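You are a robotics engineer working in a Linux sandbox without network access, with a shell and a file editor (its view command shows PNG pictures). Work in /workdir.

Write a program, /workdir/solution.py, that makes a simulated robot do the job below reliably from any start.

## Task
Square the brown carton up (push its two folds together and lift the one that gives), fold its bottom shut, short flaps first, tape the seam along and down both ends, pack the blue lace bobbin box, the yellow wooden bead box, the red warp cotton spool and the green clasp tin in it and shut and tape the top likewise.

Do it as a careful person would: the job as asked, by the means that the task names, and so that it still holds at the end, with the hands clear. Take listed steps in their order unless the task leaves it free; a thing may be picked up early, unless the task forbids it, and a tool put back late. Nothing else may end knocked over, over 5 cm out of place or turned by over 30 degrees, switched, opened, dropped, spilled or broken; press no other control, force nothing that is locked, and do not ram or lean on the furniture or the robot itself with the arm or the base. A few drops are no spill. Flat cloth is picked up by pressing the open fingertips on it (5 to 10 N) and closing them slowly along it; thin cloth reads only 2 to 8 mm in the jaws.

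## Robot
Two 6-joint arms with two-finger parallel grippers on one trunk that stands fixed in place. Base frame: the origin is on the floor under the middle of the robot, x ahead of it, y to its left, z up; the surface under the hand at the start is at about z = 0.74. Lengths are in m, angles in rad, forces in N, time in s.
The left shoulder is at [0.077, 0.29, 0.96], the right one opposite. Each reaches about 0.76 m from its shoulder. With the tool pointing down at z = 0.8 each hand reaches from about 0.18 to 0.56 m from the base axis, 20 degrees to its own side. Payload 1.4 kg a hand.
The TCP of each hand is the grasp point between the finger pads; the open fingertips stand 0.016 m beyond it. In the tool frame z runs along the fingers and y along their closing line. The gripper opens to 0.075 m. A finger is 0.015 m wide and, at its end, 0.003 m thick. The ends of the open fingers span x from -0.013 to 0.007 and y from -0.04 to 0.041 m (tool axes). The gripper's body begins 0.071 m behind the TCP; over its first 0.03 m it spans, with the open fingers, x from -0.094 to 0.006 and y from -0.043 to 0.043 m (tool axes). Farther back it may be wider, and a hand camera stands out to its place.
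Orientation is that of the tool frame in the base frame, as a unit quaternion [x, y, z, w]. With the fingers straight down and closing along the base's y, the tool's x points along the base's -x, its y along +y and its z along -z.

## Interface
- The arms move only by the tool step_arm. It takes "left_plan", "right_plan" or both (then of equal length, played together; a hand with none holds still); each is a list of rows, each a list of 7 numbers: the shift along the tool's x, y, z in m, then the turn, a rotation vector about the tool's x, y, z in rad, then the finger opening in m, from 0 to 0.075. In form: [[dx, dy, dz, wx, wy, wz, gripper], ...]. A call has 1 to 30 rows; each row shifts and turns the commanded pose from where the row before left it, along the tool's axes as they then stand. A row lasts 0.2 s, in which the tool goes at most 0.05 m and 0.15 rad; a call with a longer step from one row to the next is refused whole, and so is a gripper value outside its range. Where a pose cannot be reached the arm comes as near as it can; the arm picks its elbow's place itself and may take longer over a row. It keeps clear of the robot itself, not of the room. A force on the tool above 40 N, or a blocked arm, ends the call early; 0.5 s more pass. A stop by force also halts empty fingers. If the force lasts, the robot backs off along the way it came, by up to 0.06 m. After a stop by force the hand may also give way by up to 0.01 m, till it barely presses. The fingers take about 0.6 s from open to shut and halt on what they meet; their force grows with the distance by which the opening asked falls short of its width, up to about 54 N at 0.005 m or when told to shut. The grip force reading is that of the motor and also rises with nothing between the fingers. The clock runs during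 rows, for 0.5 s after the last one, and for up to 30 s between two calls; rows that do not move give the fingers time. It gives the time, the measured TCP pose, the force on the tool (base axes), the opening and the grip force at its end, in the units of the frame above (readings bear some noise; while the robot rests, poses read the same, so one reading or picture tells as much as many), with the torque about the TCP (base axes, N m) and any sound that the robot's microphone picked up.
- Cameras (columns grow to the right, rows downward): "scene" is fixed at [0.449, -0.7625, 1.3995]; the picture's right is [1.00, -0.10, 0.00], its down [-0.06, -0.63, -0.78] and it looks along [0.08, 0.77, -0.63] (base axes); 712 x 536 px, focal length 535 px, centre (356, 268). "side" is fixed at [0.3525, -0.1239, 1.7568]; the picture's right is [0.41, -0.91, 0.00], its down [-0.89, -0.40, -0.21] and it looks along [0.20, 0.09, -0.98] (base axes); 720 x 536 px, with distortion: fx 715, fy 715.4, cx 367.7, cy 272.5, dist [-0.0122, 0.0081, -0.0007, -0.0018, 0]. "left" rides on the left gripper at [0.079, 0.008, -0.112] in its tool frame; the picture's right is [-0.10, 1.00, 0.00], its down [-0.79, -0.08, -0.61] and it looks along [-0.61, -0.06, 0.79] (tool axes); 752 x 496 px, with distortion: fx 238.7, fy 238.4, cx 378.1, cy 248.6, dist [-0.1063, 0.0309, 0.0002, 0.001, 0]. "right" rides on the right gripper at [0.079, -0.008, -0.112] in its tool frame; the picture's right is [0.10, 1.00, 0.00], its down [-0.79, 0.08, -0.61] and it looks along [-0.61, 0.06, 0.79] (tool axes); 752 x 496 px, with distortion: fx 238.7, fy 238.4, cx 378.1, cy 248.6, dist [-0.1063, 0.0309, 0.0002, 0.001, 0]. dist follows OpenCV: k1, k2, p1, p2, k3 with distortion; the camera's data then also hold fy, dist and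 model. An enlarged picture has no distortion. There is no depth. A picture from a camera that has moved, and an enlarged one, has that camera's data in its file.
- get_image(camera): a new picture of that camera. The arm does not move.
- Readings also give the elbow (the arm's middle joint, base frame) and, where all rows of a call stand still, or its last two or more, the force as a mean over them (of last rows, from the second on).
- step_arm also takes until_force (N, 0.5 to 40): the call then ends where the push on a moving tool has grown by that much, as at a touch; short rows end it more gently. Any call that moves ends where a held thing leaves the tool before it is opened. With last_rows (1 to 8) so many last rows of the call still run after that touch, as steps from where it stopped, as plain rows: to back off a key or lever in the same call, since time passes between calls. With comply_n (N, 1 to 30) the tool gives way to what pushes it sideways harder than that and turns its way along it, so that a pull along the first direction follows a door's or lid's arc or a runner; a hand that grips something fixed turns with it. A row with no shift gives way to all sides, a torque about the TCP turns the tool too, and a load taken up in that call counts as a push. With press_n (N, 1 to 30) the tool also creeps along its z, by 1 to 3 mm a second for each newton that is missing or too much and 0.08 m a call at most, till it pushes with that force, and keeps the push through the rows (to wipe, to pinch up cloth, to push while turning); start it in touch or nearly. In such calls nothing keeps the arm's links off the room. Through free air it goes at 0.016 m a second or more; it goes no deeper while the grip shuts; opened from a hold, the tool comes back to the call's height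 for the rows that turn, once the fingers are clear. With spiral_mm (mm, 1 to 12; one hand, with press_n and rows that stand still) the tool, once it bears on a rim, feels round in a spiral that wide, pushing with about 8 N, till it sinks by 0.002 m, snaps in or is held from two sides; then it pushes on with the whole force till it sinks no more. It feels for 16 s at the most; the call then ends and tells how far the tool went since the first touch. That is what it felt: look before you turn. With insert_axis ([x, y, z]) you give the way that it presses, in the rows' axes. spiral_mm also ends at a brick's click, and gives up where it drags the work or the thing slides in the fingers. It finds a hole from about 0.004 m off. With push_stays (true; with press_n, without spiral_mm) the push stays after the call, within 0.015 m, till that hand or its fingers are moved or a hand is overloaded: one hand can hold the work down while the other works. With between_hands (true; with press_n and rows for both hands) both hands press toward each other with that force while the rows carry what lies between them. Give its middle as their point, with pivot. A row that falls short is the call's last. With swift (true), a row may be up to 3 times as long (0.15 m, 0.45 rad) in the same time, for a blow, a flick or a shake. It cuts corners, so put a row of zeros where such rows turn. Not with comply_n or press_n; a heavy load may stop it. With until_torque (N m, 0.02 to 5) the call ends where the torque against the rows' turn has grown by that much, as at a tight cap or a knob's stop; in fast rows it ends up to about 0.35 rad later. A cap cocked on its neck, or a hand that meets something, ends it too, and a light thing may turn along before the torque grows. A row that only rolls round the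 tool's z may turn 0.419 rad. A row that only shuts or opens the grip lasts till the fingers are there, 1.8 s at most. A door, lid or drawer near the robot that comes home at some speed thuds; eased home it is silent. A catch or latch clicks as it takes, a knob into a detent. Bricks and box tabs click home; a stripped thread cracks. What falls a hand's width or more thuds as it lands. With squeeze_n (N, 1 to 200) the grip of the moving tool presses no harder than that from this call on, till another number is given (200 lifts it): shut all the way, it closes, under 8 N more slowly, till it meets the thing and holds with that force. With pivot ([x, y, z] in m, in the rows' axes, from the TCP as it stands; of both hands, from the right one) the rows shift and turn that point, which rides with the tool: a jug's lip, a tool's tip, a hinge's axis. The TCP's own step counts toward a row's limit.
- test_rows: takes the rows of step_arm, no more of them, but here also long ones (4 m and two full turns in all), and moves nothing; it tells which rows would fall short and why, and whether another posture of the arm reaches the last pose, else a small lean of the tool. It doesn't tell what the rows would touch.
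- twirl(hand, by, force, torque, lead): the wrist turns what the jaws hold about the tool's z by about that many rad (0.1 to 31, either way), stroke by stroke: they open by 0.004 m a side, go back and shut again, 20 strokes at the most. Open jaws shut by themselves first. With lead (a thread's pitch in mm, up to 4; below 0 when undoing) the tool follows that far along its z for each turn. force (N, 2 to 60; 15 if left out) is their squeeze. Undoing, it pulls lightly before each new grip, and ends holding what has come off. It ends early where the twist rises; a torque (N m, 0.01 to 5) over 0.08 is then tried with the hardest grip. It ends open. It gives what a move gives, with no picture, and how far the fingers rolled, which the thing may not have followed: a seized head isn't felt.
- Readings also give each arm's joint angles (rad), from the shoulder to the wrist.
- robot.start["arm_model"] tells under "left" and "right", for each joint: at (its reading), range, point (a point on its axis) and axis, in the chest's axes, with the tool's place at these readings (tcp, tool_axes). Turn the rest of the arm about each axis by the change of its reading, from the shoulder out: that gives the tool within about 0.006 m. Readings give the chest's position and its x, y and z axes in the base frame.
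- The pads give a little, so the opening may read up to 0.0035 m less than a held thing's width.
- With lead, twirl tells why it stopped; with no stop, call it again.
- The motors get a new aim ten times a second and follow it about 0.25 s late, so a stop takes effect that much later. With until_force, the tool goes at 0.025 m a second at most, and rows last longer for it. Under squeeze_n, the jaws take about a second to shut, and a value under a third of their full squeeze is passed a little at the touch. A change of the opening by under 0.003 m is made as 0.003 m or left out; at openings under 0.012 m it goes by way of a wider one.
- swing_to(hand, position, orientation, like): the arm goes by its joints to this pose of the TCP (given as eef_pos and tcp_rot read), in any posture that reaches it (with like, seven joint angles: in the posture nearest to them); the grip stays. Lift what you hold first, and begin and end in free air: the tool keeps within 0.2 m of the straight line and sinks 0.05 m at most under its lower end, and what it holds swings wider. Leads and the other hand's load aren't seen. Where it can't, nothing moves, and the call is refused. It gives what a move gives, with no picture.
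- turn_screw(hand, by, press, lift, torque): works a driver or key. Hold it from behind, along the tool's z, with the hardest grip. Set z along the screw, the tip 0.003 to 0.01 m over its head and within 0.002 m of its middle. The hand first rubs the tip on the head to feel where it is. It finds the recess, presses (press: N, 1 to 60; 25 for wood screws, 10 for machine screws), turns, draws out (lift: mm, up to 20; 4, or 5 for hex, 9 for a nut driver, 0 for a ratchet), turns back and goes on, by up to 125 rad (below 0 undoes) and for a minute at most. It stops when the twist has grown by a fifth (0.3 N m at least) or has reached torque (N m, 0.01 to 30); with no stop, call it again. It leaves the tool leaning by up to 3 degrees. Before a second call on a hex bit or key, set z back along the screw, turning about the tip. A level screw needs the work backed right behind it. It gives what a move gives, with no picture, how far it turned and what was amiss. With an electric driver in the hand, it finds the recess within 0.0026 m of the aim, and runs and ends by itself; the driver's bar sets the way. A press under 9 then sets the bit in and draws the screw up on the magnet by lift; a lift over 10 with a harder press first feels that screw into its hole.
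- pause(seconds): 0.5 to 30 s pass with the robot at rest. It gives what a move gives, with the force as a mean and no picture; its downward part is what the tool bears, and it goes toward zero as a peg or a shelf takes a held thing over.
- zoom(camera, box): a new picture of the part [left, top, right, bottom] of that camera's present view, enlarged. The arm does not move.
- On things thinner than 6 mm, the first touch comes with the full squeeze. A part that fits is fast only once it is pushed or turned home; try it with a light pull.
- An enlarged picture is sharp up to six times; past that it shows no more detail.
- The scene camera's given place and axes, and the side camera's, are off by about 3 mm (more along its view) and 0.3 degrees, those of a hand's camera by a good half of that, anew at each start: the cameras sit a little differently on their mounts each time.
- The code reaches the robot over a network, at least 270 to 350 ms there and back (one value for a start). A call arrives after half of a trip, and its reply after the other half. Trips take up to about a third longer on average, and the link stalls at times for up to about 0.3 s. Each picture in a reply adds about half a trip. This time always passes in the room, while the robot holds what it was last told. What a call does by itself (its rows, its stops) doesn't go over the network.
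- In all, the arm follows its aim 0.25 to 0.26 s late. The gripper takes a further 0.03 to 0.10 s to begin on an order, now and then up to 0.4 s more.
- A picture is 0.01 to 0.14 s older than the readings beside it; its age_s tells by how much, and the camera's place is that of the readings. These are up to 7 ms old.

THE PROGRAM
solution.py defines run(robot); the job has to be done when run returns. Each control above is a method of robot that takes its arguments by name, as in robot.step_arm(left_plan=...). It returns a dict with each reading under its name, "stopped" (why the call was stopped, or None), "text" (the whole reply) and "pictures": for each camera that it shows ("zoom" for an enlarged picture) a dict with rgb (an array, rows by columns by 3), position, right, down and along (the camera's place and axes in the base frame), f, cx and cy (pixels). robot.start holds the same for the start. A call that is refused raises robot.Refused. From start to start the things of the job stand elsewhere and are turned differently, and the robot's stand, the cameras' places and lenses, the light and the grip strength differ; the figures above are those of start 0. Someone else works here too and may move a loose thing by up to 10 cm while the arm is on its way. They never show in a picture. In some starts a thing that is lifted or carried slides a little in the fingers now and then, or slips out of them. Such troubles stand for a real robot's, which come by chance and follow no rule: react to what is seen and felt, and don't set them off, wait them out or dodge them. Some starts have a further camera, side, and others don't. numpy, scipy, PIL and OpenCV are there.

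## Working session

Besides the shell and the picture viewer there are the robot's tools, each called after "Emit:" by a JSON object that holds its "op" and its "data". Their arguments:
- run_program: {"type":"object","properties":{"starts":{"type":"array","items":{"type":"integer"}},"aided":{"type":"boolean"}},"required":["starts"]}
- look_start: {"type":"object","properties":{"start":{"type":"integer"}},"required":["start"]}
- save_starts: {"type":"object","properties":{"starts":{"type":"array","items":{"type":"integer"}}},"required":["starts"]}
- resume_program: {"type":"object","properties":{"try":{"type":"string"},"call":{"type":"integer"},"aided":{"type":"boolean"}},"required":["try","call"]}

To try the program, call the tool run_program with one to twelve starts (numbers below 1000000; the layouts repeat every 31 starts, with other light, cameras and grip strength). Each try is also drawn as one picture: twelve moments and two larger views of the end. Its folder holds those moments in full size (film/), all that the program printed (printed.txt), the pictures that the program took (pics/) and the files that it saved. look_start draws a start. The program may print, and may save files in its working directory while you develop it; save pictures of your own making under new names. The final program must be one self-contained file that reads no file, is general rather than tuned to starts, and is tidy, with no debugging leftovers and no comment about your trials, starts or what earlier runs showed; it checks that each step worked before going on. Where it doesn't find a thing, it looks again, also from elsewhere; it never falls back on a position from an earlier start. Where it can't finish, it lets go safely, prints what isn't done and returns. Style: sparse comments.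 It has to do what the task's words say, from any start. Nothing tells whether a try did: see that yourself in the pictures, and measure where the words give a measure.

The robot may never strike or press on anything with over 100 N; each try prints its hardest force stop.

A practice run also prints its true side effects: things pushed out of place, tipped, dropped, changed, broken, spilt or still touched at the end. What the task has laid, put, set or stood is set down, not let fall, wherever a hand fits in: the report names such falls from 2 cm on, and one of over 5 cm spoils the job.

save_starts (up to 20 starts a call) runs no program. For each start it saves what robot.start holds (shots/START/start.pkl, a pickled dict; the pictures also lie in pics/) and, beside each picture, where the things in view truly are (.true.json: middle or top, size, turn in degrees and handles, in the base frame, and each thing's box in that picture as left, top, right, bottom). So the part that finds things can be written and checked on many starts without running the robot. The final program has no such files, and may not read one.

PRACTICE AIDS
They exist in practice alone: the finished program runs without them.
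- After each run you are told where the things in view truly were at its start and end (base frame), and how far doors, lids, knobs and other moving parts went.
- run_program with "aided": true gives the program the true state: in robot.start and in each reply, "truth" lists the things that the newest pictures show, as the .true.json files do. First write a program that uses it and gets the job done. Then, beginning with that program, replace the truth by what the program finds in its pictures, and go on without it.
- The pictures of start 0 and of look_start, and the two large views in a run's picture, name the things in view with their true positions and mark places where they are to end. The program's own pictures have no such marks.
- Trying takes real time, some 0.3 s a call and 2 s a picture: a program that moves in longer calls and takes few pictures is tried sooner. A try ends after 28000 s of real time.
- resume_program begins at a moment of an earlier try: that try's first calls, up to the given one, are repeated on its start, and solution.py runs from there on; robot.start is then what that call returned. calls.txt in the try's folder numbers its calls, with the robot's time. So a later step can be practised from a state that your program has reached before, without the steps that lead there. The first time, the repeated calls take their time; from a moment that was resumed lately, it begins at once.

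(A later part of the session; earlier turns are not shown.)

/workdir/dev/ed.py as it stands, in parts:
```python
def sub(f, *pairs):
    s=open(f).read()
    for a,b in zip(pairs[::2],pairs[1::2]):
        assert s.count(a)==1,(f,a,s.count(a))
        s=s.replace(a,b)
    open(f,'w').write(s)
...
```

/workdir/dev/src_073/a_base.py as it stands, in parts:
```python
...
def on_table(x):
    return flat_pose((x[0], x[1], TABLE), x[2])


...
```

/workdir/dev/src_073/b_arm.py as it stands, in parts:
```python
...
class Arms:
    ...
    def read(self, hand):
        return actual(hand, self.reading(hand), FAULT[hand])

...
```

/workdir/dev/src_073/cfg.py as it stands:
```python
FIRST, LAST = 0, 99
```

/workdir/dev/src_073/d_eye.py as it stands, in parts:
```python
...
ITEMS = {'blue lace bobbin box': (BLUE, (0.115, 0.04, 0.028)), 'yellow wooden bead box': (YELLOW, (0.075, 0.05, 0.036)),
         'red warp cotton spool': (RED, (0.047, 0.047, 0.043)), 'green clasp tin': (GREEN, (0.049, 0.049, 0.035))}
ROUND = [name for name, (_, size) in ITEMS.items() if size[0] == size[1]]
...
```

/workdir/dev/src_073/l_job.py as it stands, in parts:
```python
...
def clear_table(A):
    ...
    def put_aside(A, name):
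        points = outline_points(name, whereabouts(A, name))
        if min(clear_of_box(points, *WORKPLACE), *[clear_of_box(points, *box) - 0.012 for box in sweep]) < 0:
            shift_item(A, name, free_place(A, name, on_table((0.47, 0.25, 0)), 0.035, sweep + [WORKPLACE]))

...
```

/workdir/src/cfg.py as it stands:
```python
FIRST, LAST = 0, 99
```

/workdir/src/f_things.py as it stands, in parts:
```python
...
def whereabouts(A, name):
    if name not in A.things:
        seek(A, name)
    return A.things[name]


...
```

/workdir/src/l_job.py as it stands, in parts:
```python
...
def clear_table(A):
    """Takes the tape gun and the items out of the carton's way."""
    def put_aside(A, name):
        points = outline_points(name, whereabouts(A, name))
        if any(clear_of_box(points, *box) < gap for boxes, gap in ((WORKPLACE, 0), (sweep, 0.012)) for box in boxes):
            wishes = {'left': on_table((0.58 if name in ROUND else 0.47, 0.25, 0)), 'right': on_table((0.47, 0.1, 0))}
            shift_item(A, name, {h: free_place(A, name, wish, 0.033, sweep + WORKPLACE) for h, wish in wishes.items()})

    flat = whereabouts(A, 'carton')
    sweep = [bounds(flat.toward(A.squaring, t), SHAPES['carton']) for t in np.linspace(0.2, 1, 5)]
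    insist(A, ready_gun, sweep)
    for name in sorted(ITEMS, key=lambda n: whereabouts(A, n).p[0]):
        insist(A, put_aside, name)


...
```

```bash
cd /workdir/src; python3 - <<'E'
exec(open('/workdir/dev/ed.py').read())
sub('l_job.py',"on_table((0.58 if name in ROUND else 0.47, 0.25, 0))","on_table((0.47, 0.25, 0))",
"sorted(ITEMS, key=lambda n: whereabouts(A, n).p[0])","sorted(ITEMS, key=lambda n: whereabouts(A, n).p[0] > 0.6)")
E
python3 ../dev/t_park.py 3 5 6 7 9 10 11 12 14 17 18 19 24 30; ./build.sh dev.py x_job.py cfg.py; export OMP_NUM_THREADS=1 OPENBLAS_NUM_THREADS=1;  (python3 fake.py 19 > /tmp/f19.txt 2>&1 & python3 fake.py 11 > /tmp/f11.txt 2>&1; wait); grep -E 'plan left|!!|Not|^#' /tmp/f19.txt /tmp/f11.txt | cut -c1-140; sed -n '/STEP 7/,/STEP 8/p' /tmp/fake19/log.txt | cut -c1-120 | tail -14
```

```text
3 | gun [ 0.43 -0.53] | blue [0.42 0.13]->[0.47 0.32]
5 | gun [ 0.43 -0.53] | red  [0.55 0.1 ]->[0.47 0.28] | yell [ 0.64 -0.  ]->[0.38 0.28]
6 | gun [ 0.43 -0.53] | gree [0.47 0.12]->[0.47 0.25]
7 | gun [ 0.43 -0.53] | blue [0.33 0.07]->[0.47 0.31] | red  [0.52 0.  ]->[0.54 0.24]
9 | gun [ 0.43 -0.53] | blue [0.32 0.11]->[0.47 0.25]
10 | gun [ 0.43 -0.53] | yell [0.47 0.04]->[0.47 0.25]
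11 | gun [ 0.43 -0.53] | blue [0.34 0.13]->[0.53 0.25] | gree [0.43 0.09]->[0.47 0.32]
12 | gun [ 0.43 -0.53] | yell [0.52 0.07]->[0.47 0.19]
14 | gun [ 0.43 -0.53] | blue [0.42 0.1 ]->[0.47 0.28] | yell [0.54 0.11]->[0.51 0.2 ]
17 | gun [ 0.43 -0.55] | blue [0.38 0.1 ]->[0.47 0.25] | yell [0.49 0.03]->[0.47 0.32] | red  [ 0.62 -0.11]->[0.45 0.18]
18 | gun [ 0.43 -0.55] | blue [0.36 0.07]->[0.47 0.28] | yell [0.59 0.02]->[0.5  0.22]
19 | yell [ 0.57 -0.07]->[0.54 0.18] | red  [ 0.34 -0.  ]->[0.64 0.19] | gree [0.48 0.02]->[0.7  0.12]
24 | gun [ 0.43 -0.53] | red  [0.26 0.11]->[0.47 0.3 ]
30 | gun [ 0.43 -0.53] | yell [0.49 0.11]->[0.48 0.18]
/tmp/f19.txt:   plan left yellow wooden bead box [ 0.57 -0.07] [0.54 0.18] [40.  2.  2. -0.] [0.0633 0.0148] 0.4
/tmp/f19.txt:   plan left red warp cotton spool [ 0.34 -0.  ] [0.64 0.19] [ 28.   0.   0. -11.] [0.0748 0.0178] 0.16
/tmp/f19.txt:   plan left green clasp tin [0.48 0.02] [0.7 0.1] [48.  0.  0. -9.] [0.0698 0.0173] 0.5
/tmp/f19.txt:   !!BOARD right 0.001 call 147 [ 0.4402 -0.2524  0.8294]
/tmp/f19.txt:   !!BOARD right 0.017 call 148 [ 0.3087 -0.1945  0.986 ]
/tmp/f19.txt:   plan left blue lace bobbin box [0.62 0.07] [0.42 0.04] [38.  5.  5.  2.] [0.0591 0.0088] 0.66
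/tmp/f19.txt:   plan left yellow wooden bead box [0.54 0.18] [0.4  0.04] [ 9. -0.  0.  0.] [0.0739 0.0178] 0.02
/tmp/f19.txt:   plan left red warp cotton spool [0.64 0.19] [0.4  0.04] [ 28.   0.   0. -15.] [0.0638 0.0179] 0.16
/tmp/f19.txt:   plan left green clasp tin [0.7 0.1] [0.4  0.04] [  48.    0.    0. -111.] [0.0734 0.0172] 0.49
/tmp/f19.txt:#339 t792 r [351 -289 971] e[-0 0 -0|0 -0 -0] F[-0 1 -0] o50.0 ['']
/tmp/f11.txt:   plan left blue lace bobbin box [0.34 0.13] [0.53 0.25] [ 4.  0. -0. -0.] [0.0674 0.0146] 0.03
/tmp/f11.txt:   plan left green clasp tin [0.43 0.09] [0.47 0.32] [ 0.  0.  0. -6.] [0.0668 0.018 ] 0.0
/tmp/f11.txt:   plan left blue lace bobbin box [0.53 0.25] [0.4  0.06] [ 4. -0.  0.  0.] [0.0578 0.0145] 0.03
/tmp/f11.txt:   plan left yellow wooden bead box [0.52 0.15] [0.4  0.06] [0. 0. 0. 0.] [0.0666 0.018 ] 0.0
/tmp/f11.txt:   plan left red warp cotton spool [0.41 0.25] [0.4  0.06] [ -0.   0.   0. -29.] [0.0676 0.018 ] 0.0
/tmp/f11.txt:   plan left green clasp tin [0.47 0.32] [0.4  0.06] [0. 0. 0. 1.] [0.072 0.018] 0.0
/tmp/f11.txt:#347 t802 r [351 -289 971] e[0 -0 -0|0 -0 -0] F[-0 -0 -0] o50.0 ['']
#144 t357 r [445 -202 897] e[0 0 0|0 -0 -0] F[-0 1 -0] o24.0 
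   BOX [ 0.3115 -0.2595  0.7455] roll -4 left [ 0.401 -0.215  0.747] right None
#145 t358 l [454 5 891] e[0 -0 -0|0 -0 0] F[0 1 0] o24.0 ['']
#145 t358 r [447 -202 895] e[-0 0 0|0 -0 -0] F[-0 1 -0] o24.0 
#146 t360 l [454 5 834] e[0 -0 -0|0 -0 0] F[0 1 0] o24.0 ['']
#146 t360 r [447 -202 838] e[0 0 0|0 -0 -0] F[-0 1 -0] o24.0 
#147 t363 l [457 52 828] e[0 -0 -0|0 -0 0] F[0 1 0] o24.0 ['']
#147 t363 r [440 -252 829] e[0 0 0|0 -0 -0] F[-0 1 -0] o24.0 
   !!BOARD right 0.001 call 147 [ 0.4402 -0.2524  0.8294]
#148 t367 l [354 97 975] e[0 -0 -0|0 -0 0] F[0 1 0] o75.0 ['']
#148 t367 r [309 -195 986] e[-0 0 0|0 -0 -0] F[-0 1 -0] o75.0 
   !!BOARD right 0.017 call 148 [ 0.3087 -0.1945  0.986 ]
== MARK s7 call 148
==== STEP 8 open the top t 367.0499999999999
```

```bash
cd /workdir; ls; ls src; wc -l src/*.py; ls runs | tail -15; cat src/build.sh; cat src/cfg.py; cat src/x_job.py
```

```text
__pycache__
dev
last.sh
logs.sh
pics
runs
shots
solution.py
src
st.py
start0
a_base.py
b_arm.py
build.sh
c_geo.py
cfg.py
d_eye.py
dev.py
e_find.py
f_carton.py
f_things.py
fake.py
g_square.py
h_fold.py
i_tape.py
j_turn.py
k_pack.py
l_job.py
lib.py
old
x_job.py
x_t.py
x_t2.py
   127 src/a_base.py
   223 src/b_arm.py
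   109 src/c_geo.py
     1 src/cfg.py
   293 src/d_eye.py
   191 src/dev.py
   212 src/e_find.py
   146 src/f_carton.py
   164 src/f_things.py
    68 src/fake.py
    98 src/g_square.py
    90 src/h_fold.py
   137 src/i_tape.py
   125 src/j_turn.py
   126 src/k_pack.py
   143 src/l_job.py
    72 src/lib.py
    18 src/x_job.py
    12 src/x_t.py
    38 src/x_t2.py
  2393 total
072_start5
072_start9
073_start16
073_start17
073_start25
073_start26
073_start27
073_start28
073_start29
073_start30
073_start35
073_start37
073_start41
073_start54
074_start41
#!/bin/bash
# build.sh [-r RUN NAME] files...
cd /workdir/src
CK="CK = None"
if [ "$1" = "-r" ]; then d=$(ls -d /workdir/runs/$2* | head -1); CK="CK = '$(cat $d/ck_$3.txt)'"; echo $(basename $d) $(grep "MARK $3 " $d/log.txt); shift 3; fi
{ cat [a-w]_*.py; for f in "$@"; do cat $f; done; echo; echo "$CK"; } > ../solution.py
python3 -m py_compile ../solution.py
FIRST, LAST = 0, 99


def run(robot):
    A, S = begin(robot, CK)
    for k, (what, *step) in enumerate(JOB):
        if k < FIRST or FIRST == 0 and k <= S.get('k', -1):
            continue
        log('==== STEP', k, what, 't', A.state['time'])
        try:
            insist(A, *step)
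        except Stuck as trouble:
            print(f'Not done ({trouble}): ' + '; '.join(s[0] for s in JOB[k:]))
            return
        if k in (5, 12, 14):
            show(A, at=A.carton.middle, size=0.22)
        mark(A, f's{k}', k=k)
        if k >= LAST:
            return
```

```bash
cd /workdir; cp -r src dev/src_075; cd src; cat a_base.py b_arm.py c_geo.py
```

```text
import re

import numpy as np
import cv2
from scipy import ndimage
from scipy.linalg import block_diag
from scipy.optimize import differential_evolution
from scipy.spatial import ConvexHull
from scipy.spatial.transform import Rotation as Rot

TABLE = 0.74
UP = np.array([0.0, 0.0, 1.0])
HANDS = ('left', 'right')
OPEN = 0.075
TIP = 0.016
rad = np.radians


class Trouble(Exception):
    """A step went wrong and is to be tried again."""


class Stuck(Exception):
    """A step goes wrong each time."""


def other(hand):
    return HANDS[hand == 'left']


def vec(*a):
    return np.array(a, float)


def unit(v):
    v = np.asarray(v, float)
    return v / np.linalg.norm(v)


def rot(axis, angle):
    return Rot.from_rotvec(unit(axis) * angle).as_matrix()


def frame(z, x):
    """Tool axes with the fingers along z and the camera side as near to x as can be."""
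    z = unit(z)
    x = unit(np.asarray(x, float) - z * (z @ x))
    return np.column_stack([x, np.cross(z, x), z])


def heading(a):
    return vec(np.cos(a), np.sin(a), 0)


def bearing(v):
    return np.arctan2(v[1], v[0])


def wrap(a, period=2 * np.pi):
    return (a + period / 2) % period - period / 2


def mix(a, b, angle):
    return np.cos(angle) * a + np.sin(angle) * b


def cheapest(cost, *bounds):
    found = differential_evolution(lambda x: cost(*x), bounds, popsize=9, maxiter=30, tol=0.02, seed=0, polish=False)
    return found.x, found.fun


class Pose:
    def __init__(self, p, R):
        self.p = np.array(p, float)
        self.R = np.array(R, float)

    def __mul__(self, o):
        return Pose(self.p + self.R @ o.p, self.R @ o.R)

    def __call__(self, x):
        return np.asarray(x, float) @ self.R.T + self.p

    def inv(self):
        return Pose(-self.R.T @ self.p, self.R.T)

    def shifted(self, d):
        return Pose(self.p + d, self.R)

    def back(self, d):
        return Pose(self.p - d * self.R[:, 2], self.R)

    def turned(self, axis, angle, about=None):
        r = rot(axis, angle)
        c = self.p if about is None else np.asarray(about, float)
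        return Pose(c + r @ (self.p - c), r @ self.R)

    def toward(self, o, t):
        w = Rot.from_matrix(self.R.T @ o.R).as_rotvec()
        return Pose(self.p + t * (o.p - self.p), self.R @ Rot.from_rotvec(t * w).as_matrix())

    def gap(self, o):
        return np.linalg.norm(o.p - self.p), Rot.from_matrix(self.R.T @ o.R).magnitude()

    def near(self, o, distance, degrees):
        return (np.array(self.gap(o)) < (distance, rad(degrees))).all()

    @property
    def yaw(self):
        return bearing(self.R[:, 0])


def flat_pose(p, yaw):
    return Pose(p, rot(UP, yaw))


def on_table(x):
    return flat_pose((x[0], x[1], TABLE), x[2])


def numbers(pose):
    return vec(pose.p[0], pose.p[1], pose.yaw)


def tip_pose(tip, z, x):
    return Pose(tip, frame(z, x)).back(TIP)


# ---------------------------------------------------------------- arms

SIDE = {'left': -1, 'right': 1}
UPPER, FORE, CRANK = 0.264, np.hypot(0.245, 0.06), np.arctan2(0.06, 0.245)
LINK, REACH, OFFSET = 0.074, 0.1663, 0.044
LOW = vec(-2.583, -1.536, 0.035, -1.536, 0.035, -2.059)
HIGH = vec(3.019, 2.059, 3.054, 1.536, 3.107, 2.059)
STIFFNESS = vec(320, 320, 320, 18, 12, 10)
LEVEL = np.array([[0, 0, 1], [0, 1, 0], [-1, 0, 0.0]])
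# For each arm, as measured at the start: joint zeros, shoulder shift and tool shift.
FAULT = {h: np.zeros(12) for h in HANDS}


def shoulder(hand):
    return vec(0.06, -0.3 * SIDE[hand], 0.96)


def rot_y(a):
    c, s = np.cos(a), np.sin(a)
    return np.array([[c, 0, s], [0, 1, 0], [-s, 0, c]])


def rot_z(a):
    c, s = np.cos(a), np.sin(a)
    return np.array([[c, -s, 0], [s, c, 0], [0, 0, 1]])


def joints(hand, pose):
    """Joint angles for a tool pose, and how much farther the arm could stretch."""
    s = SIDE[hand]
    w = pose((-OFFSET, 0, -REACH)) - shoulder(hand)
    azimuth = bearing(w)
    local = rot_z(-azimuth) @ pose.R
    z = local[:, 2]
    yaw = np.arcsin(np.clip(z[1], -1, 1))
    pitch = wrap(np.arctan2(-z[2], z[0]) - 1) + 1
    roll = bearing(((rot_y(pitch) @ rot_z(yaw) @ LEVEL).T @ local)[:, 0])
    a, b = np.hypot(w[0], w[1]) - 0.02 - LINK * np.cos(pitch), w[2] + LINK * np.sin(pitch)
    d = np.hypot(a, b)
    bend = np.arccos(np.clip((d * d - UPPER ** 2 - FORE ** 2) / (2 * UPPER * FORE), -1, 0.98))
    lean = np.arctan2(a, b) - np.arctan2(FORE * np.sin(bend), UPPER + FORE * np.cos(bend))
    q = vec(s * azimuth, lean, bend + CRANK, pitch - lean - bend - CRANK + np.pi / 2, np.pi / 2 - s * yaw, s * roll)
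    return q, UPPER + FORE - 0.008 - d


def chain(hand, q):
    """Elbow, pitch joint, wrist and tool pose for joint angles."""
    s = SIDE[hand]
    pitch = q[1] + q[2] + q[3] - np.pi / 2
    out = heading(s * q[0])
    elbow = shoulder(hand) + 0.02 * out + UPPER * mix(UP, out, q[1])
    knuckle = elbow + FORE * mix(UP, out, q[1] + q[2] - CRANK)
    wrist = knuckle + LINK * mix(out, -UP, pitch)
    R = rot_z(s * q[0]) @ rot_y(pitch) @ rot_z(s * (np.pi / 2 - q[4])) @ LEVEL @ rot_z(s * q[5])
    return elbow, knuckle, wrist, Pose(wrist + R @ (OFFSET, 0, REACH), R)


def tool(hand, q):
    return chain(hand, q)[3]


def margin(hand, poses):
    """How far the joints stay from their limits, and from the wrist's dead point."""
    def least(pose):
        q, slack = joints(hand, pose.shifted(-FAULT[hand][6:9]))
        q -= FAULT[hand][:6]
        return min((q - LOW).min(), (HIGH - q).min(), 8 * slack, rad(80) - abs(q[4] - np.pi / 2))
    return min(map(least, poses))


def eased(hand, pose, room=rad(8)):
    """The pose, pitched about the fingertips as little as it takes to lie well within reach."""
    across = np.cross(UP, pose.p - shoulder(hand))
    options = [pose.turned(across, rad(a), pose((0, 0, TIP))) for a in sorted(range(-60, 61, 2), key=abs)]
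    return max(options, key=lambda p: min(margin(hand, [p]), room))


def within_reach(hand, pose):
    return pose if margin(hand, [pose]) > rad(1) else eased(hand, pose, rad(2))


def leaning(hand, pose, force, at=None):
    """The command under which the soft arm, held at pose, pushes with force at a point."""
    q = joints(hand, pose)[0]
    local = pose.inv()(pose((0, 0, TIP)) if at is None else at)
    here = tool(hand, q)(local)
    torque = vec(*[(tool(hand, q + 1e-4 * e)(local) - here) @ force / 1e-4 for e in np.eye(6)])
    return tool(hand, q + torque / STIFFNESS)


def actual(hand, pose, fault):
    """Where a hand truly is, given its reading."""
    true = tool(hand, joints(hand, pose)[0] + fault[:6])
    return Pose(true(fault[9:]) + fault[6:9], true.R)


def nominal(hand, pose):
    fault = FAULT[hand]
    q = joints(hand, Pose(pose(-fault[9:]) - fault[6:9], pose.R))[0] - fault[:6]
    return tool(hand, np.clip(q, np.maximum(LOW + 0.025, vec(-9, -9, CRANK + 0.2, -9, -9, -9)), HIGH - 0.025))


class Arms:
    """Moves the hands by true poses."""

    def __init__(self, robot):
        self.robot = robot
        self.state = robot.start
        FAULT.update({h: np.zeros(12) for h in HANDS})
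        self.sent = {h: self.reading(h) for h in HANDS}
        self.cmd = dict(self.sent)
        self.grip = {h: OPEN for h in HANDS}
        self.astray = set()
        self.things, self.held = {}, {}
        self.heard = ''

    def reading(self, hand):
        return Pose(self.state[hand + '_eef_pos'], Rot.from_quat(self.state[hand + '_tcp_rot']).as_matrix())

    def read(self, hand):
        return actual(hand, self.reading(hand), FAULT[hand])

    def force(self, hand):
        return np.array(self.state[hand + '_ft_force'])

    def opening(self, hand):
        return self.state[hand + '_opening']

    def correct(self, hand, fault):
        FAULT[hand] = fault
        self.cmd[hand] = actual(hand, self.sent[hand], fault)

    def send(self, track, **options):
        """Gives the reason if the call ended early."""
        plans = {}
        for h, poses in track.items():
            steps = [a.inv() * b for a, b in zip([self.sent[h]] + poses, poses)]
            plans[h + '_plan'] = [[*map(float, s.p), *map(float, Rot.from_matrix(s.R).as_rotvec()), float(self.grip[h])]
                                  for s in steps]
        self.state = self.robot.step_arm(**plans, **options)
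        self.sent.update({h: poses[-1] for h, poses in track.items()})
        self.heard += self.state.get('heard') or ''
        ended = self.state['stopped'] or ''.join(re.findall('out of reach.*', self.state['text']))
        if not (ended or all(self.reading(h).near(self.sent[h], 0.09, 30) for h in track)):
            ended = 'it did not follow its rows'
        for h in HANDS:
            if self.state['stopped'] or ended and h in track:
                self.sent[h] = self.reading(h)
                self.astray.add(h)
            self.correct(h, FAULT[h])
        for h, (name, width, _, _) in list(self.held.items()):
            if self.opening(h) < width - 0.012 or f'({h} hand): the held thing left' in ended:
                del self.held[h]
                self.things.pop(name, None)
                raise Trouble(f'the {name} slipped from the fingers')
        return ended

    def play(self, track, loose=False, **options):
        """A row just out of reach is left out. With a loose hold, as on a flap, the rows go on once after it has left the fingers."""
        bridge = ()
        while count := min(30, max(map(len, track.values()))):
            ended = self.send({h: t[:count] for h, t in track.items()}, **options)
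            if 'out of reach' in ended and 'other arm' not in ended:
                count = max(int(re.search(r'row (\d+)', ended)[1]), len(bridge) + 1)
            elif 'held thing left' in ended and loose:
                loose, count = False, int(re.search(r'row (\d+)', ended)[1]) - 1
            elif ended:
                raise Trouble(f'an arm was stopped: {ended}')
            bridge = (0.3, 0.65) if ended else ()
            track = {h: [self.sent[h].toward(p, k) for p in t[count:count + 1] for k in bridge] + t[count:] for h, t in track.items()}

    def follow(self, ways, between, step, turn, grip, rest, **options):
        self.grip.update(grip or {})
        for h in grip or {}:
            ways.setdefault(h, [self.cmd[h]])
        track, last = {h: [self.sent[h]] for h in ways}, dict(self.cmd)
        for k in range(max(map(len, ways.values()))):
            goals = {h: within_reach(h, w[min(k, len(w) - 1)]) for h, w in ways.items()}
            legs = {h: between(h, last[h], goals[h]) for h in ways}
            n = 1
            while True:
                rows = {h: track[h][-1:] + [nominal(h, leg(i / n)) for i in range(1, n + 1)] for h, leg in legs.items()}
                worst = max(max(d / step, a / turn) for r in rows.values() for d, a in map(Pose.gap, r, r[1:]))
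                worst = max(worst, *[np.abs(np.diff([joints(h, p)[0][:3] for p in r], axis=0)).max() / 0.135 for h, r in rows.items()])
                if worst <= 1.0001:
                    break
                if n > 150:
                    raise Trouble('no smooth way for an arm')
                n = max(n + 1, int(n * worst))
            last = goals
            for h in ways:
                track[h] += rows[h][1:]
        self.play({h: t[1:] + t[-1:] * rest for h, t in track.items()}, **options)

    @staticmethod
    def ways(left, right):
        return {h: [w] if isinstance(w, Pose) else list(w) for h, w in zip(HANDS, (left, right)) if w is not None}

    def move(self, left=None, right=None, step=0.025, turn=0.12, grip=None, rest=0, **options):
        """Straight legs through the given poses; both hands keep in step."""
        self.follow(self.ways(left, right), lambda h, a, b: lambda t: a.toward(b, t), step, turn, grip, rest, **options)

    def travel(self, left=None, right=None, step=0.048, turn=0.145, grip=None, rest=0, **options):
        """Like move, with each leg even in the joint angles."""
        def between(h, a, b):
            qa, qb = joints(h, a)[0], joints(h, b)[0]
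            return lambda t: a if t == 0 else b if t == 1 else tool(h, qa + t * (qb - qa))
        self.follow(self.ways(left, right), between, step, turn, grip, rest, **options)

    def reset(self, hand, pose=None):
        """In free air: makes the robot's commanded pose a known one again, where the hand is or at a reading."""
        like = np.insert(joints(hand, pose)[0], 2, 0).tolist() if pose else list(self.state[hand + '_joint angles'])
        pose = pose or self.reading(hand)
        self.state = self.robot.swing_to(hand=hand, position=pose.p.tolist(), orientation=Rot.from_matrix(pose.R).as_quat().tolist(), like=like)
        self.sent[hand] = pose
        self.correct(hand, FAULT[hand])
        self.astray.discard(hand)

    def pause(self, seconds):
        self.state = self.robot.pause(seconds=seconds)

    def jaws(self, hand, opening, squeeze=200):
        self.move(grip={hand: opening}, rest=2, squeeze_n=squeeze)


# ---------------------------------------------------------------- room for the hands

PLATFORM = flat_pose((-0.03, 0, 0.8), 0), (0.2, 0.43, 0.05)
WALL = flat_pose((0, 0.76, 1), 0), (1, 0.3, 1)
NOTHING = np.zeros((0, 4))


def hand_balls(opening=0.0):
    """The hand as balls (x, y, z, radius) in the tool frame."""
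    balls = []
    for s in (-1, 1):
        y = s * opening / 2
        balls += [(x, y + s * r, z, r) for z, r, xs in ((0.013, 0.002, (0.005, -0.011)), (-0.005, 0.0045, (0.003, -0.013)),
                                                        (-0.025, 0.0075, (0, -0.02)), (-0.045, 0.011, (-0.004, -0.035)),
                                                        (-0.062, 0.014, (-0.008, -0.035, -0.064))) for x in xs]
        balls += [(x, s * 0.031, -0.085, 0.013) for x in (-0.006, -0.044, -0.082)]
    balls += [(x, 0, -0.085, 0.013) for x in (-0.006, -0.082)]
    balls += [(-0.044, 0, z, 0.033) for z in (-0.115, -0.14)] + [(-0.044, 0, -0.17, 0.045)]
    balls += [(0.079, 0, -0.112, 0.02), (0.05, 0, -0.12, 0.008), (0.025, 0, -0.127, 0.008), (0, 0, -0.133, 0.008)]
    return np.array(balls)


def placed(pose, balls):
    return np.column_stack([pose(balls[:, :3]), balls[:, 3]])


def arm_balls(hand, pose, opening=0.0, load=NOTHING):
    elbow, knuckle, wrist, _ = chain(hand, joints(hand, pose)[0])
    motor = wrist + 0.062 * np.cross(unit(wrist - knuckle), unit(np.cross(UP, wrist - shoulder(hand))))
    links = [(*(knuckle + wrist) / 2, 0.045), (*motor, 0.037)] + [(*(knuckle + t * (elbow - knuckle)), 0.042) for t in np.linspace(0, 1, 5)]
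    links += [(*(elbow + t * (shoulder(hand) - elbow)), 0.045) for t in (0.2, 0.4, 0.6, 0.8, 1)]
    return np.vstack([placed(pose, hand_balls(opening)), placed(pose, load), links])


def clear_of_box(balls, pose, half):
    d = np.abs(pose.inv()(balls[:, :3])) - half
    return (np.linalg.norm(np.maximum(d, 0), axis=1) + np.minimum(d.max(axis=1), 0) - balls[:, 3]).min()


def clear_of_balls(a, b):
    return (np.linalg.norm(a[:, None, :3] - b[None, :, :3], axis=2) - a[:, None, 3] - b[None, :, 3]).min()


def clear_of_room(balls, boxes):
    return min([(balls[:, 2] - balls[:, 3]).min() - TABLE] + [clear_of_box(balls, *b) for b in boxes])


def route(hand, start, goal, boxes, avoided, opening, load):
    """Poses to pass on the way, even in the joint angles, that keep clear of the boxes and the other arm."""
    def room(pose):
        balls = arm_balls(hand, pose, opening, load)
        return min(clear_of_room(balls, boxes), clear_of_balls(balls, avoided))

    ends = [(p.p, room(p)) for p in (start, goal)]

    def worst(way):
        q = [joints(hand, p)[0] for p in [start] + way]
        found = 1.0
        for a, b in zip(q, q[1:]):
            for t in np.linspace(0, 1, 3 + int(np.abs(b - a).max() / 0.12))[1:]:
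                pose = tool(hand, a + t * (b - a))
                need = min([0.035] + [c + 0.25 * np.linalg.norm(pose.p - p) - 0.004 for p, c in ends])
                found = min(found, room(pose) - need)
        return found

    def lifted(pose, up, home):
        return eased(hand, pose.shifted(up * UP + home * unit((shoulder(hand) - pose.p) * (1, 1, 0))))

    options = [[goal]]
    for up, home in (0.05, 0), (0.1, 0), (0.15, 0.03), (0.2, 0.06), (0.1, 0.1), (0.25, 0.1):
        top = max(start.p[2], goal.p[2]) + up - 0.05
        a, b = [lifted(p, max(top - p.p[2], up / 2), home) for p in (start, goal)]
        middle = lifted(tool(hand, (joints(hand, start)[0] + joints(hand, goal)[0]) / 2), up, home)
        options += [w for w in ([middle, goal], [a, goal], [b, goal], [a, b, goal], [a, middle, b, goal]) if margin(hand, w[:-1]) > rad(2)]
    best, most = None, -1.0
    for way in options:
        found = worst(way)
        if found > most:
            best, most = way, found
        if most >= 0:
            break
    return best, most


def go(A, boxes, grip=None, **goals):
    """Takes the hands through free air to their goals."""
    ways = {}
    for h, goal in goals.items():
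        o = other(h)
        there, bound = [arm_balls(o, p, A.grip[o], A.load[o]) for p in (A.cmd[o], goals.get(o, A.cmd[o]))]
        opening = (grip or {}).get(h, A.grip[h])
        ways[h], room = route(h, A.cmd[h], goal, boxes, np.vstack([there, bound]), max(A.grip[h], opening), A.load[h])
        if room < -0.015 and len(goals) > 1:
            for h in sorted(goals, key=lambda h: SIDE[h] * (goals[h].p[1] - A.cmd[h].p[1])):
                go(A, boxes, grip and {h: grip.get(h, A.grip[h])}, **{h: goals[h]})
            return
        mine = arm_balls(h, goal, opening)
        ends = clear_of_room(mine, boxes), clear_of_balls(mine, bound)
        if room < -0.012 or ends[0] < 0.004 or ends[1] < 0.03:
            log('   !!route', h, len(ways[h]), round(room, 3), np.round(ends, 3))
        if room < -0.04 or ends[1] < 0.005 or clear_of_box(mine, *WALL) < -0.02:
            raise Trouble(f'the {h} arm has no free way')
    if ways:
        A.travel(**ways, grip=grip)
    for h in A.astray & set(goals):
        A.reset(h)
        A.travel(**{h: goals[h]})
```

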